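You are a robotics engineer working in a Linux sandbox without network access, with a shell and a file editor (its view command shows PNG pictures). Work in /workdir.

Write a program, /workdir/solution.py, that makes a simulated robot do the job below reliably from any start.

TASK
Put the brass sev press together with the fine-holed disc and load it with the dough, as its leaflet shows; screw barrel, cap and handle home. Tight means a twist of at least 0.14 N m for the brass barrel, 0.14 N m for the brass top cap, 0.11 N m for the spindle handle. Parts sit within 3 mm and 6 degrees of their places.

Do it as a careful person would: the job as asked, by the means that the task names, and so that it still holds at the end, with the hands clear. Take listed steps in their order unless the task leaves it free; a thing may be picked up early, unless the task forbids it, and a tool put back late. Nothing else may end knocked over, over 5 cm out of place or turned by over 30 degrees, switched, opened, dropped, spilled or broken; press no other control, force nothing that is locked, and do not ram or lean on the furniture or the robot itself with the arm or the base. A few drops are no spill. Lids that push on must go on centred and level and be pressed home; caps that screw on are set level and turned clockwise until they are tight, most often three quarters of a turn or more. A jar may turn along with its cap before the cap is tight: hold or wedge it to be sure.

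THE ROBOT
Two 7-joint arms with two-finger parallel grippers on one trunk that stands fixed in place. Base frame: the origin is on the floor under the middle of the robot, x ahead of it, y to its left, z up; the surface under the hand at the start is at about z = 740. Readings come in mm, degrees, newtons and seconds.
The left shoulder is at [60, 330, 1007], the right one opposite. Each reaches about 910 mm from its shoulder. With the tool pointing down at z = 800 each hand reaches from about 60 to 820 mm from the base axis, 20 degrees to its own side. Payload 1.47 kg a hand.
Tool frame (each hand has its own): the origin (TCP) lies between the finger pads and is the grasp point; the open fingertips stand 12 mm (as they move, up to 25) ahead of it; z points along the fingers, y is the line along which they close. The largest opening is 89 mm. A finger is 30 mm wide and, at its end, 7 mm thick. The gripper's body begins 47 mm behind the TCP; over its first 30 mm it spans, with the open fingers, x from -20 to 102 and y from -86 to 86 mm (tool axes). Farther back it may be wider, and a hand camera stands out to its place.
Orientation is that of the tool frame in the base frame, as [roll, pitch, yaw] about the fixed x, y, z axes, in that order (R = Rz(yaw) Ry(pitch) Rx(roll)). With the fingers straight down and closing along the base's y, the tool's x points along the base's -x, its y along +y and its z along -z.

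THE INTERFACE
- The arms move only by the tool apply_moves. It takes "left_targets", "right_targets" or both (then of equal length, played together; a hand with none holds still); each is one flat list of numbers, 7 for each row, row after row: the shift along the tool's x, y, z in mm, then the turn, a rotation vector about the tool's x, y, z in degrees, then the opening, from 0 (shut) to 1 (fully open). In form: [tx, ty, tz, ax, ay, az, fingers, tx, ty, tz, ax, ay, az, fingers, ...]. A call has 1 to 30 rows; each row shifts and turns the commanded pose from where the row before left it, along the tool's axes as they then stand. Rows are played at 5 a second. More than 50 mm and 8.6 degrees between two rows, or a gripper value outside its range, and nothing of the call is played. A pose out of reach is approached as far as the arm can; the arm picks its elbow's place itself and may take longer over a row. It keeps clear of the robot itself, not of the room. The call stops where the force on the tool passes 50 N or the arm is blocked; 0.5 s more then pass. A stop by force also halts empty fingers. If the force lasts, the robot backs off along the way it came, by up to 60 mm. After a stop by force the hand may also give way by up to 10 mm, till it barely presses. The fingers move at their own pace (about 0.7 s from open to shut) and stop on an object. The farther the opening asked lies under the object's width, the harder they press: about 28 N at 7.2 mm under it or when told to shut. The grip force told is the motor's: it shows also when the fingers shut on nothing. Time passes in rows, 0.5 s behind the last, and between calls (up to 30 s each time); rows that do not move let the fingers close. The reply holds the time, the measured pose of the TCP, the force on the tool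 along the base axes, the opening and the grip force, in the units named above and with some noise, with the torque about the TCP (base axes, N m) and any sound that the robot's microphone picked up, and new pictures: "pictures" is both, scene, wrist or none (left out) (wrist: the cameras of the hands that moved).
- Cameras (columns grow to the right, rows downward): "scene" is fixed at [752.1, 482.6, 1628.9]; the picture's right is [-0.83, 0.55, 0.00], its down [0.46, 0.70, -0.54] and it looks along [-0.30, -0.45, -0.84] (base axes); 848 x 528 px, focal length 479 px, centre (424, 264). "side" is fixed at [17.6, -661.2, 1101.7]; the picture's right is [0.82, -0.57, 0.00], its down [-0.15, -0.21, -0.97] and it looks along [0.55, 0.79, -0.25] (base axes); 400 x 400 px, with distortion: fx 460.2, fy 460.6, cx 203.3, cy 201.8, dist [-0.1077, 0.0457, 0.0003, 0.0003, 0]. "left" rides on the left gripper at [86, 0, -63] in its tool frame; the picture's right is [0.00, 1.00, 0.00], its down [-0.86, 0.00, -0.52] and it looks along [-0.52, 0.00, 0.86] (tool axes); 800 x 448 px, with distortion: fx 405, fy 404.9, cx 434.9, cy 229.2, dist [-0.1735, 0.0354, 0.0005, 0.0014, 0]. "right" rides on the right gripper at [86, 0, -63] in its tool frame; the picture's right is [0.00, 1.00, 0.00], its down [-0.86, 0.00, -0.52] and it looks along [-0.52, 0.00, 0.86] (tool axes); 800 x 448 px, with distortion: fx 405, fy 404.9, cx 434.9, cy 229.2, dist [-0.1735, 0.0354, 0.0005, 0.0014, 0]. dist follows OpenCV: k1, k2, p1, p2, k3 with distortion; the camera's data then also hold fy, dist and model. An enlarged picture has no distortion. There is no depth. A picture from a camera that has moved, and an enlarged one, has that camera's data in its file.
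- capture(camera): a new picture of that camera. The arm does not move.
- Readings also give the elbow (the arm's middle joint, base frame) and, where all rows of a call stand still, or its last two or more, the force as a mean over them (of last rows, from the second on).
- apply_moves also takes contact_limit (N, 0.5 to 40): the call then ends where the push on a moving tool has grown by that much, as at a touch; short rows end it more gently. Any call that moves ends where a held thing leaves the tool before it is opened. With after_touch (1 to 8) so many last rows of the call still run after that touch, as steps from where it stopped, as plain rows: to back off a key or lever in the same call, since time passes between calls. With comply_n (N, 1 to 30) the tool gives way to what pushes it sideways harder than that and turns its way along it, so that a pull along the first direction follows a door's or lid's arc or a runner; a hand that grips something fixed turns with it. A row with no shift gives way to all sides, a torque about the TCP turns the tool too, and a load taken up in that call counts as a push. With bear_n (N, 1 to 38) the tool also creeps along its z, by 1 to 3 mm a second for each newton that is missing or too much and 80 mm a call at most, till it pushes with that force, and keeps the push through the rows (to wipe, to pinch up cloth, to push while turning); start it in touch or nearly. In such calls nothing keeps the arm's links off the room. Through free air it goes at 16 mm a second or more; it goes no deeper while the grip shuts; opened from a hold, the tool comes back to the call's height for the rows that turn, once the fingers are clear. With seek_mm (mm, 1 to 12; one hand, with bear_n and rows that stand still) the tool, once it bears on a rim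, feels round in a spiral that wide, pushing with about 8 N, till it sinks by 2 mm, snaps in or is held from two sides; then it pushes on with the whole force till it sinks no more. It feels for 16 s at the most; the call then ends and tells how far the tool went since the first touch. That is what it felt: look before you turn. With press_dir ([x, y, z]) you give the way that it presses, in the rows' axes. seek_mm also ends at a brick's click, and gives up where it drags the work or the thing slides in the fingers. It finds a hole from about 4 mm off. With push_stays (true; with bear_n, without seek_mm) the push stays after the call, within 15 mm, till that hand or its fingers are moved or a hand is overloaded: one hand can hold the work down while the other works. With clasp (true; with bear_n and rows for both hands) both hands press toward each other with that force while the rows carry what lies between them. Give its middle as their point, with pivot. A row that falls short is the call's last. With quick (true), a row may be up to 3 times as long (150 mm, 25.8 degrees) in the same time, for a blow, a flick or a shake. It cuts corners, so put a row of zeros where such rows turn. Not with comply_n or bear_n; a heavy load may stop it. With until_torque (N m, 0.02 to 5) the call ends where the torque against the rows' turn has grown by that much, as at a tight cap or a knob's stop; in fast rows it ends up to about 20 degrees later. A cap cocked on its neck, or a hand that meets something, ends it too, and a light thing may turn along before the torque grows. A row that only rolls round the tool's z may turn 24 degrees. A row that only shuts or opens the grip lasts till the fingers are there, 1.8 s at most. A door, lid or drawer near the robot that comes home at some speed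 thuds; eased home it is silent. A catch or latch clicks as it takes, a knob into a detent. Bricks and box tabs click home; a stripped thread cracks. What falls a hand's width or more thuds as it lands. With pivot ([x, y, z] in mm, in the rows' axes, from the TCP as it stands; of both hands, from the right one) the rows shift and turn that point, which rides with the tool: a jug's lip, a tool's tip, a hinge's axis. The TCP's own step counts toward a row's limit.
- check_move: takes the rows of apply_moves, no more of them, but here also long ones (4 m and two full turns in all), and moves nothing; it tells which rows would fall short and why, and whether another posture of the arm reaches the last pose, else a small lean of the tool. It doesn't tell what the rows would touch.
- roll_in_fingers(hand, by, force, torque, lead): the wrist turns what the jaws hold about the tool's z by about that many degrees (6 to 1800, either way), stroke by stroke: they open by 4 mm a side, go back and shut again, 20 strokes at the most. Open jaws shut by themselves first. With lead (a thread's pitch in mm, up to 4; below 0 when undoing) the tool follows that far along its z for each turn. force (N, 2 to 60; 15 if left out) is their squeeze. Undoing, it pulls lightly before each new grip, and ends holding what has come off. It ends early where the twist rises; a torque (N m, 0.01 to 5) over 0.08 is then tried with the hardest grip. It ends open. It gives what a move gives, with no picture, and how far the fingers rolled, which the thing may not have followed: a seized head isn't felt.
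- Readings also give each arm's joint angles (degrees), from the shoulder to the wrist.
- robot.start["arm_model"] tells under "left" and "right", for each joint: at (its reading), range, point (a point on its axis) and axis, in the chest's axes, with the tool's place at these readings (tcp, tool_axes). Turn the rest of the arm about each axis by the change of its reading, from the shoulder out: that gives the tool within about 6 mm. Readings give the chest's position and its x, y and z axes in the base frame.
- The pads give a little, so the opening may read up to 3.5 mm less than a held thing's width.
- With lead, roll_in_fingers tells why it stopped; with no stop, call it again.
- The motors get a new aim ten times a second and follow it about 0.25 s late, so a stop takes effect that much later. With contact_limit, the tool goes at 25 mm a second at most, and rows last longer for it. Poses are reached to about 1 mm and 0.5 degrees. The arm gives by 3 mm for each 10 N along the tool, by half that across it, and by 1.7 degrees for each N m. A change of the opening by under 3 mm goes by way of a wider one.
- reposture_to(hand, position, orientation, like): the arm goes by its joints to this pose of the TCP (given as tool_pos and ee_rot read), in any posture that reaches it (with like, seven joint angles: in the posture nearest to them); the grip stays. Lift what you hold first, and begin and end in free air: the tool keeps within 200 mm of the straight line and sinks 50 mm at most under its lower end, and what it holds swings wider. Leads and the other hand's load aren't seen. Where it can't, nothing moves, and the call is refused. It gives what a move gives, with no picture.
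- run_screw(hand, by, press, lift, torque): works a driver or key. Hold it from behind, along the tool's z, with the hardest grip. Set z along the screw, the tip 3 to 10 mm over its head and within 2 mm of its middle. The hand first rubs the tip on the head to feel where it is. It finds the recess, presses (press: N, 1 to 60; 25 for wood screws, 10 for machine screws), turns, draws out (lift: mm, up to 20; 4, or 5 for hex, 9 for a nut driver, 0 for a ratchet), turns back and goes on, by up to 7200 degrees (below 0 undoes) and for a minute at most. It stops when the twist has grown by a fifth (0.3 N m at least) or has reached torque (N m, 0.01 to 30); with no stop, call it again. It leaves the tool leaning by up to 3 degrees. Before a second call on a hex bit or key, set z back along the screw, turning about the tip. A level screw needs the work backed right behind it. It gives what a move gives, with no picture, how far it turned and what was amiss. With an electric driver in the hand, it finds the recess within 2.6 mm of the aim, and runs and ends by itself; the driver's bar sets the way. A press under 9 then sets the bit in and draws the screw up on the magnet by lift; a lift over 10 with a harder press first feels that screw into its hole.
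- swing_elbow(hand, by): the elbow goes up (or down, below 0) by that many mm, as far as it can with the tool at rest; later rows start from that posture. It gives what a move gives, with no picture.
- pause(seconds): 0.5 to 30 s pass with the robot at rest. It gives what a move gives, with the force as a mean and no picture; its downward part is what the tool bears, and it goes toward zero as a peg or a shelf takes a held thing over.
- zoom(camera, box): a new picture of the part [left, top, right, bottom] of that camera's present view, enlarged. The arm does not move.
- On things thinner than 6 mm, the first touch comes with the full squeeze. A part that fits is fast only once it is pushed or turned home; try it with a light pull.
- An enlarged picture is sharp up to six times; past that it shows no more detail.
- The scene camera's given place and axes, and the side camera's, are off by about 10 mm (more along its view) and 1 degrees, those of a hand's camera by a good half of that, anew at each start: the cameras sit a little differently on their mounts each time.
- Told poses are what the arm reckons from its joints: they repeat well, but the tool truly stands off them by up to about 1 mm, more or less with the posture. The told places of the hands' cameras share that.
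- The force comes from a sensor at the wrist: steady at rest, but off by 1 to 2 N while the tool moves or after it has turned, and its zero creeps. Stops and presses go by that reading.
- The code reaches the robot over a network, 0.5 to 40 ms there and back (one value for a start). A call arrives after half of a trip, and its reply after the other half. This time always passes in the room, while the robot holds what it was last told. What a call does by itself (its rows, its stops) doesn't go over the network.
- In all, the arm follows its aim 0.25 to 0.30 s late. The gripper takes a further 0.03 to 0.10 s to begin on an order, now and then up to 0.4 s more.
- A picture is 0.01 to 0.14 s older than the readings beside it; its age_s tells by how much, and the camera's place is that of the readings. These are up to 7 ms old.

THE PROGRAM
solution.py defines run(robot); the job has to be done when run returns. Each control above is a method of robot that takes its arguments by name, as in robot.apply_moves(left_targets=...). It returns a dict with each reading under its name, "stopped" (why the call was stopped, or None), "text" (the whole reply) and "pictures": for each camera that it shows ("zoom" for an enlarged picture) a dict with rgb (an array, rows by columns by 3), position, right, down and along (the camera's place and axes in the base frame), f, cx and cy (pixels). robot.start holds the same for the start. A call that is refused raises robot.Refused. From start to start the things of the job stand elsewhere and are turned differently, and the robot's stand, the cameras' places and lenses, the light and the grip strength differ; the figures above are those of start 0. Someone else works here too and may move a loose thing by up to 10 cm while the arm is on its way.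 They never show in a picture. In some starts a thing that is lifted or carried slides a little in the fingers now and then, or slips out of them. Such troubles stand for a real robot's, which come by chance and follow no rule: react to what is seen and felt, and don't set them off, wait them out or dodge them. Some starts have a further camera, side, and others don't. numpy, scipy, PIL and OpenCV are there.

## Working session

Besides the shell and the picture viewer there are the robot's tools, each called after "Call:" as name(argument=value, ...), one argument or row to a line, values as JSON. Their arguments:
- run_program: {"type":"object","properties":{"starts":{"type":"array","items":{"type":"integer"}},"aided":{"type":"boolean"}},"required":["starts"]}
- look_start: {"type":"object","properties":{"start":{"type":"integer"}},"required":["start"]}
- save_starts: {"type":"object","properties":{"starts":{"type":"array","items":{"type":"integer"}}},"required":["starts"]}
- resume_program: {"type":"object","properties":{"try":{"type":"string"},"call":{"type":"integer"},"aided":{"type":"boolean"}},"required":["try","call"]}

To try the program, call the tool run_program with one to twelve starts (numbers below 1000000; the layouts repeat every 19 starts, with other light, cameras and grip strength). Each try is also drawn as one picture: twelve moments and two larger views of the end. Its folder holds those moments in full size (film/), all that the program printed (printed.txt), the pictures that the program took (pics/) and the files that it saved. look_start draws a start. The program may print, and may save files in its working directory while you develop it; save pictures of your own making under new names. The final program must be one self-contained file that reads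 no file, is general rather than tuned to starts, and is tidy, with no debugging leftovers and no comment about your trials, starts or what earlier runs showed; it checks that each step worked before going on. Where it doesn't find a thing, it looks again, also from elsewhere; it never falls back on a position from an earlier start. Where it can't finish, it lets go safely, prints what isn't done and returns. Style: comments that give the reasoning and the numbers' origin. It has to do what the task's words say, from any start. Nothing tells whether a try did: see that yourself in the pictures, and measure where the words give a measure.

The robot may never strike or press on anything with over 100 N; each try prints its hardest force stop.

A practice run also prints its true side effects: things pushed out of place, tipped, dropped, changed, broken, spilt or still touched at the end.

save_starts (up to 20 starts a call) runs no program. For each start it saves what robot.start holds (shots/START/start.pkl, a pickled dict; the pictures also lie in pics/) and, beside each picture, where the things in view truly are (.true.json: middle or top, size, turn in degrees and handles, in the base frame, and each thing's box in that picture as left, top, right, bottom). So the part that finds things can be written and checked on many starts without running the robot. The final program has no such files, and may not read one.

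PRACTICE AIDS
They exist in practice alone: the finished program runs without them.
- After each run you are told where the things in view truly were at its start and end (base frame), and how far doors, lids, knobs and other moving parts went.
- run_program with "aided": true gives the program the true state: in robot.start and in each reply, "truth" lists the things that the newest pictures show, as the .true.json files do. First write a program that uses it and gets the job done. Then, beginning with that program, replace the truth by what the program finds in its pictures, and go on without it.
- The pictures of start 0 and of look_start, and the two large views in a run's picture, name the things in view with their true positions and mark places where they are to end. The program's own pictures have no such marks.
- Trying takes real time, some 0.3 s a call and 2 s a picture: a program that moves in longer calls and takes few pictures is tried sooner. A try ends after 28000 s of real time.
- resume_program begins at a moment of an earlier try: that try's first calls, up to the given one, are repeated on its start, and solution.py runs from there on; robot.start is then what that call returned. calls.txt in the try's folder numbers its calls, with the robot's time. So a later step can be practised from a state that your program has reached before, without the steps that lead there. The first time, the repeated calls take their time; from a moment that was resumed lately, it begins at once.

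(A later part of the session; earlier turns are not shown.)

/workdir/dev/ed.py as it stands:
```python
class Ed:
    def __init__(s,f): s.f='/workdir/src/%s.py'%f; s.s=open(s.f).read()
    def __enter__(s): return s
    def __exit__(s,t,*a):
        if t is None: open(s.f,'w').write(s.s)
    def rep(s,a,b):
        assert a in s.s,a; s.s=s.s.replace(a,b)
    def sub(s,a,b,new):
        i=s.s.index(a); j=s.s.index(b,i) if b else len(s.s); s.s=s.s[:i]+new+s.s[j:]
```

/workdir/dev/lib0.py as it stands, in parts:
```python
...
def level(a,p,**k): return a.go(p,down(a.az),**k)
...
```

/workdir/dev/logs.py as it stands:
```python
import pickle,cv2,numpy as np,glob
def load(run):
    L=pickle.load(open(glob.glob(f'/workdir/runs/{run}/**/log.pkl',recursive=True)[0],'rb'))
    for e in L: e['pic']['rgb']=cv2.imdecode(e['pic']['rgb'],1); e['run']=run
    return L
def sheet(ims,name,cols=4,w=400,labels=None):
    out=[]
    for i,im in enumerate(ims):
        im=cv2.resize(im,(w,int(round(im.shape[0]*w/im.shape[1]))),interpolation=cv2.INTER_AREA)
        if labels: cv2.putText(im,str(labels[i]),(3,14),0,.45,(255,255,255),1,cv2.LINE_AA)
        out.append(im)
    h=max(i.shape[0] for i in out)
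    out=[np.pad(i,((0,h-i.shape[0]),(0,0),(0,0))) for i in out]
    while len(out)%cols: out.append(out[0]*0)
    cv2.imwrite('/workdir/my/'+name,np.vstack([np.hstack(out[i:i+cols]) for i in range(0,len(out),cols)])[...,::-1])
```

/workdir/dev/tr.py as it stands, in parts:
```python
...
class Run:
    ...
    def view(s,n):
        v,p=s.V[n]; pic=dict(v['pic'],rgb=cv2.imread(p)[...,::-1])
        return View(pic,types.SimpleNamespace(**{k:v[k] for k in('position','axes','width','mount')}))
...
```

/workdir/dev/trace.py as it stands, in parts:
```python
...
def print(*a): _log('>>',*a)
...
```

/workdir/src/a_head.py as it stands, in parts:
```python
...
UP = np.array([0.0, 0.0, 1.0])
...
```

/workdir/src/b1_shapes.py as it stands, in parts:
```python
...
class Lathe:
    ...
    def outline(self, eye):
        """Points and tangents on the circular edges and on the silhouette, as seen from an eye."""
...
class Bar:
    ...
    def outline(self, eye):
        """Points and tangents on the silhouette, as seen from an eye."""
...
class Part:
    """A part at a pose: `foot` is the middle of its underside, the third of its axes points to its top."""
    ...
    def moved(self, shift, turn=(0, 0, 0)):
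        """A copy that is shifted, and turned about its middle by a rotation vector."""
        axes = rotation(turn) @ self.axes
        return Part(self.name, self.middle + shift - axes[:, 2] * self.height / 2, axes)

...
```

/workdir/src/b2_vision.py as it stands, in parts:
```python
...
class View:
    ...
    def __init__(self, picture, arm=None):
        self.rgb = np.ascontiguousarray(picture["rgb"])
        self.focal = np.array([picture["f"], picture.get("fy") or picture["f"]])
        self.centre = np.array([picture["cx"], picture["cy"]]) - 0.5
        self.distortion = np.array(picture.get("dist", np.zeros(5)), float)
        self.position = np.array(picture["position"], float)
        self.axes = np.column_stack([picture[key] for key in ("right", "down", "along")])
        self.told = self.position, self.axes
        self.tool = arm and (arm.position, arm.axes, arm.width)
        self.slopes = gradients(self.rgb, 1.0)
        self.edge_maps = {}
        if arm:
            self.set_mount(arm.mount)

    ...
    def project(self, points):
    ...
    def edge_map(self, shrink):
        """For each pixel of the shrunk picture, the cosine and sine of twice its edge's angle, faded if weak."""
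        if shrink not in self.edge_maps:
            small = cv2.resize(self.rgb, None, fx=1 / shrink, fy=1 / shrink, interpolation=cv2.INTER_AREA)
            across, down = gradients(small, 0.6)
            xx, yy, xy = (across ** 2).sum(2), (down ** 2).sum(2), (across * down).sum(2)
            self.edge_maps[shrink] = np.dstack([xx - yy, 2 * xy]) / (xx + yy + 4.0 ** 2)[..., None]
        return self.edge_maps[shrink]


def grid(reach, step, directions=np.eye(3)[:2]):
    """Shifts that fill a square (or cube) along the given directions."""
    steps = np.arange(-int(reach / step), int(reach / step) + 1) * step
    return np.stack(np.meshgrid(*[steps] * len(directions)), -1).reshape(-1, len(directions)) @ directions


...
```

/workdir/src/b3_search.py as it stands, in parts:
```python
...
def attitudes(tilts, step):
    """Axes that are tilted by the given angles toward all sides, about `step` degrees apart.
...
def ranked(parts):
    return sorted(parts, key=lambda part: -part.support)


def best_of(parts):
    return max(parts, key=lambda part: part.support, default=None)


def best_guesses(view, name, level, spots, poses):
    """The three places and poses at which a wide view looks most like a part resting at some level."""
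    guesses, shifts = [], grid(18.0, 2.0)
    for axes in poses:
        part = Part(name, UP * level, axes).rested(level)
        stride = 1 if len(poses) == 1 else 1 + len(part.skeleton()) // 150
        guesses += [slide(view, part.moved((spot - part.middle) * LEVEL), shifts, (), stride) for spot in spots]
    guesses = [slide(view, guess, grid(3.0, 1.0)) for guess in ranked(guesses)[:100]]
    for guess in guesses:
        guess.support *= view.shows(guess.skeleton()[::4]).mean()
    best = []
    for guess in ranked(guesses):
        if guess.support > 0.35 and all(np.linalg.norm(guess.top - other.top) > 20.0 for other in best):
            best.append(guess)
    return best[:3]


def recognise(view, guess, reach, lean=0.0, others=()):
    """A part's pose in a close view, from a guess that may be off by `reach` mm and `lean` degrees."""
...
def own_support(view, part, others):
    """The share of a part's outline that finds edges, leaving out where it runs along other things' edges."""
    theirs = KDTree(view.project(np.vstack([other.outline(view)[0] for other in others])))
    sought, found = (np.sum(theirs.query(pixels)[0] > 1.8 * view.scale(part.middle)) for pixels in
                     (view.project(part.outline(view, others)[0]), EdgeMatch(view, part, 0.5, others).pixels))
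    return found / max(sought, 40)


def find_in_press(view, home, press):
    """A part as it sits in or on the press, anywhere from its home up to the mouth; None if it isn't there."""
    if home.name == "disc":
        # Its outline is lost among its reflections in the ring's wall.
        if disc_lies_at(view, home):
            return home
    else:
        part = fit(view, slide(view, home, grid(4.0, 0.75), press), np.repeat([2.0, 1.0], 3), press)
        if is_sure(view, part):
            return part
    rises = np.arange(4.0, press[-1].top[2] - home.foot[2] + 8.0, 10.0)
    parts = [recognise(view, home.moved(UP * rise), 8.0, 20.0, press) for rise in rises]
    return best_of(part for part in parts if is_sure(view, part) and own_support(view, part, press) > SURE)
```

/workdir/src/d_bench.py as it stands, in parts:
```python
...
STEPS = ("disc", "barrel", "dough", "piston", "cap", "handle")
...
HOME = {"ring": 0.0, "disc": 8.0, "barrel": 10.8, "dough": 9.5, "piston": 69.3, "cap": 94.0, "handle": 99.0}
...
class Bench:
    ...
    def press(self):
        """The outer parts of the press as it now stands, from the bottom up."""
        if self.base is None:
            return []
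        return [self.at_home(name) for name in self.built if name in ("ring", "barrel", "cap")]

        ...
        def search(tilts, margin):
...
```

View /workdir/my/s.png

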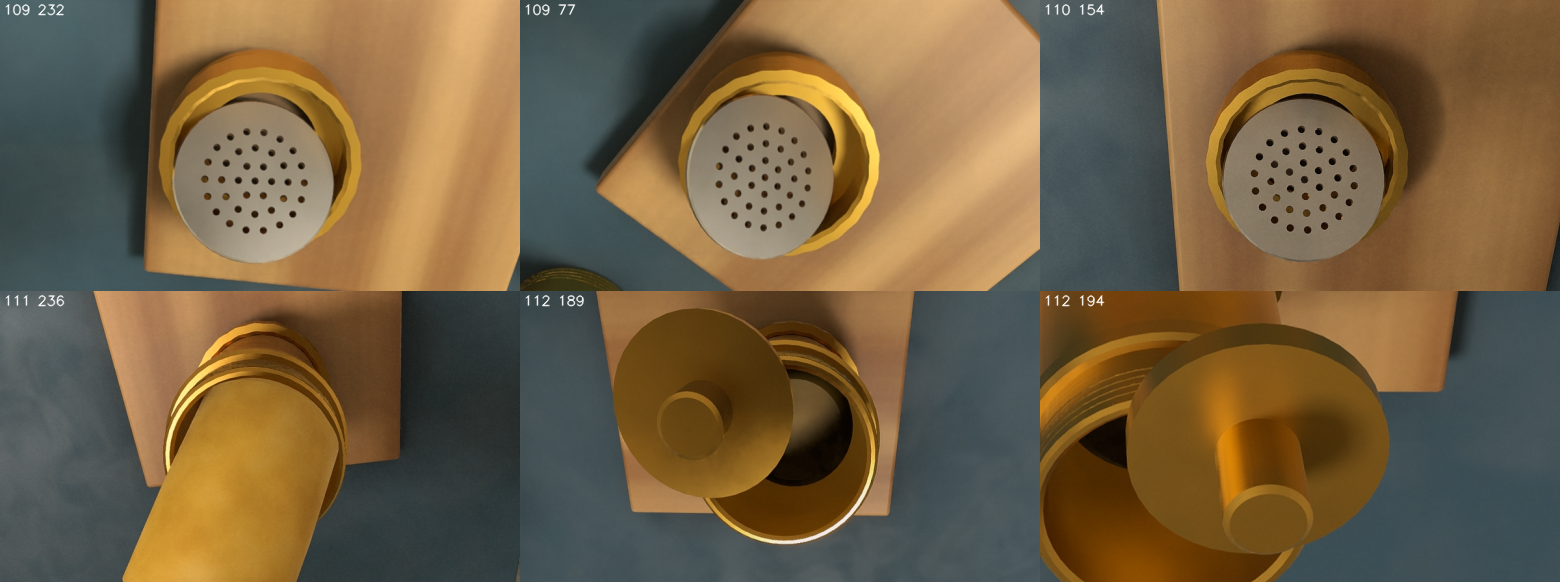

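```bash
cd /workdir/dev; python - <<'E'
from ed import *
with Ed('b2_vision') as e:
    e.rep('''        self.edge_maps = {}
        if arm:''','''        self.edge_maps = {}
        self.explained = np.zeros((0, 2))
        if arm:''')
    e.sub('''            self.edge_maps[shrink] = np.dstack''','''def grid(''','''            edges = np.dstack([xx - yy, 2 * xy]) / (xx + yy + 4.0 ** 2)[..., None]
            for pixel in np.int32(self.explained / shrink):
                cv2.circle(edges, pixel.tolist(), 2, (0, 0), cv2.FILLED)
            self.edge_maps[shrink] = edges
        return self.edge_maps[shrink]

    def explain_by(self, parts):
        """Leaves the edges of known parts out of the edge maps, where they would attract a search."""
        self.explained = self.project(np.vstack([part.outline(self)[0] for part in parts]))
        self.edge_maps = {}


''')
with Ed('b3_search') as e:
    e.rep('''def best_guesses(view, name, level, spots, poses):
    """The three places and poses at which a wide view looks most like a part resting at some level."""
    guesses, shifts = [], grid(18.0, 2.0)''','''def best_guesses(view, name, level, spots, poses, reach=18.0):
    """The three places and poses at which a view looks most like a part resting at some level."""
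    guesses, shifts = [], grid(reach, 2.0)''')
    e.rep('''leaving out where it runs along other things' edges."""
    theirs = KDTree(view.project(np.vstack([other.outline(view)[0] for other in others])))''','''leaving out where it runs along those already explained."""
    theirs = KDTree(view.explained)''')
    e.rep('"""A part as it sits in or on the press, anywhere from its home up to the mouth; None if it isn\'t there."""','"""A part as it sits in the press or is perched on it; None if it isn\'t there."""')
    e.sub('''    rises = np.arange(4.0''','''    return best_of(part for part in parts if is_sure''','''    view.explain_by(press)
    mouth = press[-1].top
    steepest = {"dough": 90, "piston": 180}.get(home.name, 30)
    guesses = [guess for level in np.linspace(mouth[2], max(home.foot[2], mouth[2] - 36.0), 4) for guess in
               best_guesses(view, home.name, level, [mouth], attitudes(range(0, steepest + 1, 10), 12.0), 26.0)]
    parts = [recognise(view, guess, 12.0, 10.0, press) for guess in [home.moved(UP * 4.0), *ranked(guesses)[:5]]]
''')
E
cat > t20.py <<'E'
from tr import *
import re,time,sys
for run in sys.argv[1:]:
    r=Run(run); L=open(r.dir+'/trace.txt').read().split('\n'); c={}
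    for l in L:
        m=re.match(r'(\d+) \S+ inspect (.*)',l)
        if not m: continue
        n=int(m[1]); st=r.t['states'][max(k for k in r.t['states'] if k<n)]; name=STEPS[len(st['built'])-1]; c[name]=c.get(name,0)+1
        if c[name]>4: continue
        base=st['base']; v=r.view(n); t=time.time()
        q=find_in_press(v,Part(name,base+UP*HOME[name]),[Part(x,base+UP*HOME[x]) for x in st['built'] if x in('ring','barrel','cap')])
        print(run[9:],n,name,m[2][-42:],'->',q and '%s t%.0f %.2f'%((q.foot-base).round(1),q.tilt,q.support),'%.0fs'%(time.time()-t))
E
python t20.py 029_start109 029_start111 029_start112 020_start1 > /tmp/o1 & python t20.py 029_start110 029_start102 026_start8 >/tmp/o2; wait; cat /tmp/o1 /tmp/o2;  awk '$1>=147 && $1<=172' ../runs/029_start111/trace.txt | grep -v " rec " | cut -c1-130
```

```text
109 77 disc None -> [ 1.9  7.9 17.7] t32 1.00 1s
109 158 disc None -> None 1s
109 232 disc 68.0,17.7,781.6] t16 s1.00 e[2.1,0.6,-0.7] -> [ 2.3  7.4 17.8] t16 1.00 1s
109 249 disc 66.7,18.0,781.2] t14 s1.00 e[0.6,0.9,-1.1] -> [ 1.1  7.9 16.7] t14 1.00 1s
111 79 disc 597.3,48.5,772.4] t0 s0.00 e[-0.7,0.5,0.1] -> [0. 0. 8.] t0 0.00 0s
111 88 barrel None -> None 1s
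111 108 barrel None -> None 1s
111 159 barrel None -> None 1s
111 236 dough None -> None 2s
111 444 dough None -> [ 6.2  8.7 98. ] t46 0.89 4s
111 632 dough None -> None 4s
111 859 dough None -> None 4s
112 77 disc 457.7,178.6,772.5] t0 s0.00 e[0.7,0.6,0.2] -> [0. 0. 8.] t0 0.00 0s
112 96 barrel .8,175.2,777.1] t0 s0.71 e[-2.2,-1.0,-2.0] -> [-1.9 -3.4 12.6] t0 0.71 0s
112 172 dough 35.8,142.6,773.9] t0 s0.94 e[0.6,0.5,-0.1] -> [ 0.3 -2.3  9.4] t0 0.94 0s
112 189 piston None -> [ 13.8  18.7 111.9] t179 0.99 5s
112 226 piston None -> [ 13.5  18.9 111.3] t179 0.99 4s
112 262 piston None -> [ 13.5  18.9 111.4] t179 0.98 5s
112 298 piston None -> [ 13.4  18.9 111.1] t179 0.99 5s
1 79 disc 554.4,27.9,790.8] t0 s0.99 e[0.4,2.9,18.5] -> [0. 0. 8.] t0 0.00 0s
1 83 disc 554.4,27.7,790.7] t0 s0.99 e[0.4,2.7,18.5] -> [0. 0. 8.] t0 0.00 0s
1 100 disc 556.5,25.7,772.0] t0 s0.94 e[2.5,0.7,-0.2] -> [0. 0. 8.] t0 0.00 0s
1 194 dough 552.8,29.0,773.9] t1 s0.91 e[0.5,0.8,-0.1] -> [-0.1  0.5  9.6] t1 0.87 0s
1 211 piston None -> [ 0.9 -0.5 88.6] t130 0.98 6s
1 271 piston None -> [ 1.6 -1.2 90.3] t131 0.92 6s
1 303 piston None -> [ 1.5 -1.4 89.8] t131 0.93 4s
1 309 piston None -> [ 1.3 -1.4 89.6] t131 0.94 4s
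110 77 disc None -> [19.6 14.4 40.2] t9 0.73 2s
110 154 disc 8,-23.0,781.0] t18 s1.00 e[-0.3,-1.8,-1.2] -> [-0.1 -7.  16.7] t18 1.00 1s
110 170 disc None -> None 1s
110 188 disc None -> None 1s
102 94 disc 460.6,4.9,772.2] t0 s0.00 e[-0.4,0.9,-0.1] -> [0. 0. 8.] t0 0.00 0s
102 109 barrel None -> None 1s
102 180 barrel None -> None 1s
102 253 barrel None -> None 1s
102 325 barrel None -> None 1s
8 230 dough None -> None 3s
8 254 dough None -> None 3s
8 307 dough [469.4,98.1,774.8] t0 s0.99 e[0.4,0.2,0.8] -> [ 0.2  0.  10.6] t0 0.97 0s
8 330 piston None -> None 4s
8 364 piston 68.3,97.8,834.1] t0 s0.91 e[0.3,-0.2,-0.7] -> [-1.5 -0.6 69.4] t0 0.93 0s
8 383 cap None -> None 1s
8 475 handle None -> None 1s
8 513 handle None -> None 1s
8 560 handle None -> None 1s
8 606 handle None -> None 1s
147 286s move r [624.0,-53.0,969.0] lean0 h-181 elbow1224 [38, 34, -18, 72, 10, 76, 175]
150 294s move r [422.0,94.0,969.0] lean85 h-107 elbow1113 [82, 59, -17, 58, -53, 116, 122]
151 296s move r [422.0,93.0,828.0] lean85 h-107 elbow1029 [80, 76, -16, 50, -48, 113, 130]
155 303s >> Trouble with the barrel: the right hand fell short of [395. 135. 804.].
157 306s move r [407.0,114.0,925.0] lean85 h-109 elbow1066 [84, 69, -21, 49, -48, 117, 122]
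158 311s move r [597.0,48.0,922.0] lean0 h-109 elbow1194 [37, 41, -3, 66, 2, 74, 108]
159 311s inspect None
159 311s -- search_for barrel
162 316s move r [359.0,-316.0,1029.0] lean0 h-90 elbow1271 [22, -37, -15, 138, -9, 78, 99]
163 320s move l [428.0,81.0,924.0] lean0 h60 elbow1302 [26, -2, 8, 127, 0, 55, 60]
171 329s close_on left 50.10 [-0.3,-0.3,105.9] w61
171 329s -- bring_to_press
172 330s move l [430.0,81.0,906.0] lean0 h60 elbow1300 [26, 0, 8, 128, 0, 52, 60]
```

```bash
cd /workdir && cat build.sh && wc -l src/* && cat src/a_head.py src/b1_shapes.py
```

```text
cd /workdir; cat src/a_head.py src/b*.py src/c_arm.py src/d_bench.py src/e_job.py "$@" > solution.py; python -c "import solution"; wc -l solution.py
  105 src/a_head.py
  167 src/b1_shapes.py
  210 src/b2_vision.py
  214 src/b3_search.py
  271 src/c_arm.py
  264 src/d_bench.py
  466 src/e_job.py
 1697 total
"""Puts the brass sev press together and loads it with the dough.

The leaflet's order is: foot ring, fine-holed disc, barrel, dough, piston, cap,
spindle handle. The press is built where its foot ring stands.

Every part is a turned shape, so it is found by fitting that shape's outline to
the edges in a hand camera's picture. The fits leave as little as half a
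millimetre of room, so each camera is first calibrated on the foot ring, and a
held part and its seat are measured in one picture just before they meet.

The ring stands loose. It is kept from turning along by pressing the press onto
the wooden block while a part is screwed in.
"""

from collections import namedtuple
from contextlib import suppress
from itertools import product

import cv2
import numpy as np
from scipy.optimize import least_squares
from scipy.spatial import KDTree
from scipy.spatial.transform import Rotation

UP = np.array([0.0, 0.0, 1.0])
LEVEL = np.array([1.0, 1.0, 0.0])
FULL_OPENING = 89.0

# The table's height is the stated one; the board on it is 10 mm thick, and the
# wooden block under the foot ring another 14 mm.
TABLE_TOP = 740.0
BOARD_TOP = TABLE_TOP + 10.0
BLOCK_TOP = BOARD_TOP + 14.0
# With the TCP this high the fingertips pass 15 mm over the capped press and all loose things.
TRAVEL_HEIGHT = BLOCK_TOP + 160.0
# From here a hand's camera sees the whole depth of the board.
SURVEY_HEIGHT = BOARD_TOP + 280.0


class Trouble(Exception):
    """A step did not go as planned; the message says what was seen or felt."""


def unit(v):
    v = np.asarray(v, float)
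    return v / np.maximum(np.linalg.norm(v, axis=-1, keepdims=True), 1e-9)


def wrap(degrees):
    return (degrees + 180.0) % 360.0 - 180.0


def azimuth(v):
    return float(np.degrees(np.arctan2(v[1], v[0])))


def level_direction(degrees):
    return np.array([np.cos(np.radians(degrees)), np.sin(np.radians(degrees)), 0.0])


def at_height(point, height):
    return np.array([point[0], point[1], height])


def angle_between(a, b):
    return float(np.degrees(np.arccos(np.clip(unit(a) @ unit(b), -1.0, 1.0))))


def rotation(vector):
    return Rotation.from_rotvec(vector, degrees=True).as_matrix()


def swing_vector(a, b):
    """The smallest rotation that takes direction a to direction b."""
    return unit(np.cross(a, b)) * angle_between(a, b)


def swing(a, b):
    return rotation(swing_vector(a, b))


def leaning(toward, degrees):
    """The upward direction, leant by so many degrees toward an azimuth."""
    return UP * np.cos(np.radians(degrees)) + level_direction(toward) * np.sin(np.radians(degrees))


def spiral(count, step):
    """Level offsets that spread evenly outward from zero, like the seeds of a sunflower."""
    return [level_direction(137.5 * index) * step * np.sqrt(index) for index in range(count)]


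def tool_axes(camera_azimuth, back=UP):
    """Tool axes (columns) with the fingers pointing against `back`, the camera toward an azimuth."""
    x = level_direction(camera_azimuth)
    return swing(UP, back) @ np.column_stack([x, np.cross(x, UP), -UP])


def tip_reach(opening):
    """How far the fingertips stand ahead of the TCP.

    The fingers ride on 55 mm parallel links, which gives the stated 12 mm when
    they are open and 25 mm when they are nearly shut.
    """
    return float(np.sqrt(55.0 ** 2 - (opening / 2 - 9.0) ** 2) - 30.0)



# ----------------------------------------------------------------------------
# The parts' shapes
# ----------------------------------------------------------------------------

EDGE_SPACING = 2.5      # mm between the points sampled on an edge


class Lathe:
    """A body of revolution, from its profile of (radius, height) points, outer wall upward.

    `faint` lists the corners that show no clear edge, `soft` the rounded ones, which
    show only where they form the silhouette.
    """

    CELLS = 10      # cells per mm in the map of the cross-section

    def __init__(self, profile, faint=(), soft=()):
        self.profile = np.array(profile, float)
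        cells = np.round((self.profile + 1.0) * self.CELLS).astype(np.int32)
        cells[self.profile[:, 0] == 0, 0] = 0
        section = cv2.fillPoly(np.zeros(cells.max(0)[::-1] + self.CELLS, np.uint8), [cells], 1)
        # Shaved by 0.3 mm so that a body doesn't hide its own outline.
        self.section = cv2.erode(section, np.ones((7, 7), np.uint8)) > 0
        corners, outward = (np.array(items) for items in zip(*[
            (corner, level_direction(angle)) for corner, (radius, _) in enumerate(self.profile)
            if radius and corner not in faint
            for angle in np.linspace(0, 360, int(2 * np.pi * radius / EDGE_SPACING) + 12, endpoint=False)]))
        self.skin = outward * self.profile[corners, :1] + UP * self.profile[corners, 1:]
        self.soft = np.isin(corners, soft)
        # The normals of the two faces that meet at each of these points.
        faces = unit(np.roll(self.profile, -1, axis=0) - self.profile)[np.array([corners - 1, corners])]
        self.normals = outward * faces[..., 1:] - UP * faces[..., :1]

    def outline(self, eye):
        """Points and tangents on the circular edges and on the silhouette, as seen from an eye."""
        inner = np.all(np.sum(self.normals * (eye - self.skin), axis=2) > 0, axis=0)
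        edges = self.skin[~(self.soft & inner)]
        points, tangents = [edges], [unit(np.cross(UP, edges))]
        for (radius, low), (_, high) in zip(self.profile, self.profile[1:]):
            if high - low > 4.0 and np.hypot(*eye[:2]) > radius:
                heights = np.arange(low + 1.0, high - 0.9, EDGE_SPACING)
                spread = np.degrees(np.arccos(radius / np.hypot(*eye[:2])))
                for side in (-spread, spread):
                    points.append(level_direction(azimuth(eye) + side) * radius + np.outer(heights, UP))
                    tangents.append(np.tile(UP, (len(heights), 1)))
        return np.vstack(points), np.vstack(tangents)

    def contains(self, points):
        rows, columns = self.section.shape
        column = np.clip((np.hypot(points[..., 0], points[..., 1]) + 1.0) * self.CELLS, 0, columns - 1)
        row = np.clip((points[..., 2] + 1.0) * self.CELLS, 0, rows - 1)
        return self.section[row.astype(int), column.astype(int)]


class Bar:
    """A bar with rounded edges that lies along x at some height."""

    def __init__(self, height, size, rounding):
        self.middle = UP * height
        self.core = np.array(size) / 2 - rounding
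        self.rounding = rounding
        ball = np.array([leaning(side, tilt) for tilt in range(9, 180, 18) for side in range(9, 360, 18)])
        self.skin = self.middle + np.sign(ball) * self.core + ball * rounding

    def outline(self, eye):
        """Points and tangents on the silhouette, as seen from an eye."""
        rays = (self.skin - eye) @ swing(UP, self.middle - eye)
        hull = cv2.convexHull(np.float32(rays[:, :2] / rays[:, 2:]), returnPoints=False).ravel()
        loop = self.skin[np.append(hull, hull[0])]
        sides = np.diff(loop, axis=0)
        lengths = np.append(0.0, np.cumsum(np.linalg.norm(sides, axis=1)))
        steps = np.arange(0.0, lengths[-1], EDGE_SPACING / 2)
        side = np.searchsorted(lengths, steps, side="right") - 1
        tangents = unit(sides[side])
        return loop[side] + tangents * (steps - lengths[side])[:, None], tangents

    def contains(self, points):
        beyond = np.maximum(np.abs(points - self.middle) - self.core, 0.0)
        return np.linalg.norm(beyond, axis=-1) < self.rounding - 0.4


# Sizes in mm, as measured on the parts. Each stands on height 0, the way up that
# the leaflet shows.
SHAPES = {
    "ring": [Lathe([(18, 0), (29.55, 0), (29.55, 22), (26.7, 22), (26.7, 20.8), (25.5, 20.8), (25.5, 8), (18, 8)],
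                   faint=[4])],
    "disc": [Lathe([(0, 0), (24.55, 0), (24.55, 1.5), (0, 1.5)])],
    "barrel": [Lathe([(22.3, 0), (25.1, 0), (25.1, 75), (27.75, 75), (27.75, 78.9), (25.1, 78.9),
                      (25.1, 93.8), (22.3, 93.8)], faint=[0, 2])],
    "dough": [Lathe([(0, 0), (16.1, 0), (19.85, 4.3), (19.85, 55.7), (16.1, 60), (0, 60)], soft=[2, 3])],
    "piston": [Lathe([(0, 0), (21.8, 0), (21.8, 6.1), (7.1, 6.1), (7.1, 23.4), (6.1, 24.4), (0, 24.4)])],
    "cap": [Lathe([(25.5, 0), (29.55, 0), (29.55, 16), (11.1, 16), (11.1, 25), (10.05, 26), (6.3, 26),
                   (5.4, 25), (5.4, 12), (25.5, 12)])],
    "handle": [Lathe([(0, 0), (4.8, 0), (4.8, 83.8), (8, 83.8), (8, 101.9), (6, 104), (0, 104)]),
               Bar(height=94.85, size=(69.8, 12.9, 14.1), rounding=4.2)],
    "stand": [Lathe([(6.8, 0), (22.1, 0), (22.1, 30), (6.8, 30)], faint=[0])],
}


class Part:
    """A part at a pose: `foot` is the middle of its underside, the third of its axes points to its top."""

    def __init__(self, name, foot, axes=np.eye(3)):
        self.name = name
        self.foot = np.array(foot, float)
        self.axes = axes
        self.bodies = SHAPES[name]
        self.radius, self.height = self.bodies[0].profile.max(0)
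        self.support = 0.0      # the share of its outline that a picture bore out

    @property
    def up(self):
        return self.axes[:, 2]

    @property
    def tilt(self):
        return angle_between(self.up, UP)

    @property
    def middle(self):
        return self.at(self.height / 2)

    @property
    def top(self):
        return self.at(self.height)

    @property
    def bottom(self):
        """The height of its lowest point."""
        return self.skeleton()[:, 2].min()

    def at(self, height):
        return self.foot + self.up * height

    def skeleton(self):
        """Points on all its edges."""
        return np.vstack([body.skin for body in self.bodies]) @ self.axes.T + self.foot

    def rested(self, level):
        """A copy whose lowest point lies at that height."""
        return self.moved(UP * (level - self.bottom))

    def moved(self, shift, turn=(0, 0, 0)):
        """A copy that is shifted, and turned about its middle by a rotation vector."""
        axes = rotation(turn) @ self.axes
        return Part(self.name, self.middle + shift - axes[:, 2] * self.height / 2, axes)

    def righted(self):
        return self.moved(0, swing_vector(self.up, UP))

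    def contains(self, points):
        local = (points - self.foot) @ self.axes
        return np.any([body.contains(local) for body in self.bodies], axis=0)

    def outline(self, view, others=(), stride=1):
        """Points and tangents of the edges that a view should show; with a stride, only some of them."""
        outlines = [body.outline((view.position - self.foot) @ self.axes) for body in self.bodies]
        points, tangents = (np.vstack(items)[::stride] @ self.axes.T for items in zip(*outlines))
        points += self.foot
        seen = view.shows(points)
        points, tangents = points[seen], tangents[seen]
        # Walks along each line of sight in steps finer than the thinnest wall.
        sight = points[:, None] + unit(view.position - points)[:, None] * np.arange(1.0, 130.0, 2.0)[:, None]
        seen = ~np.any([part.contains(sight).any(1) for part in (self, *others)], axis=0)
        return points[seen], tangents[seen]
```

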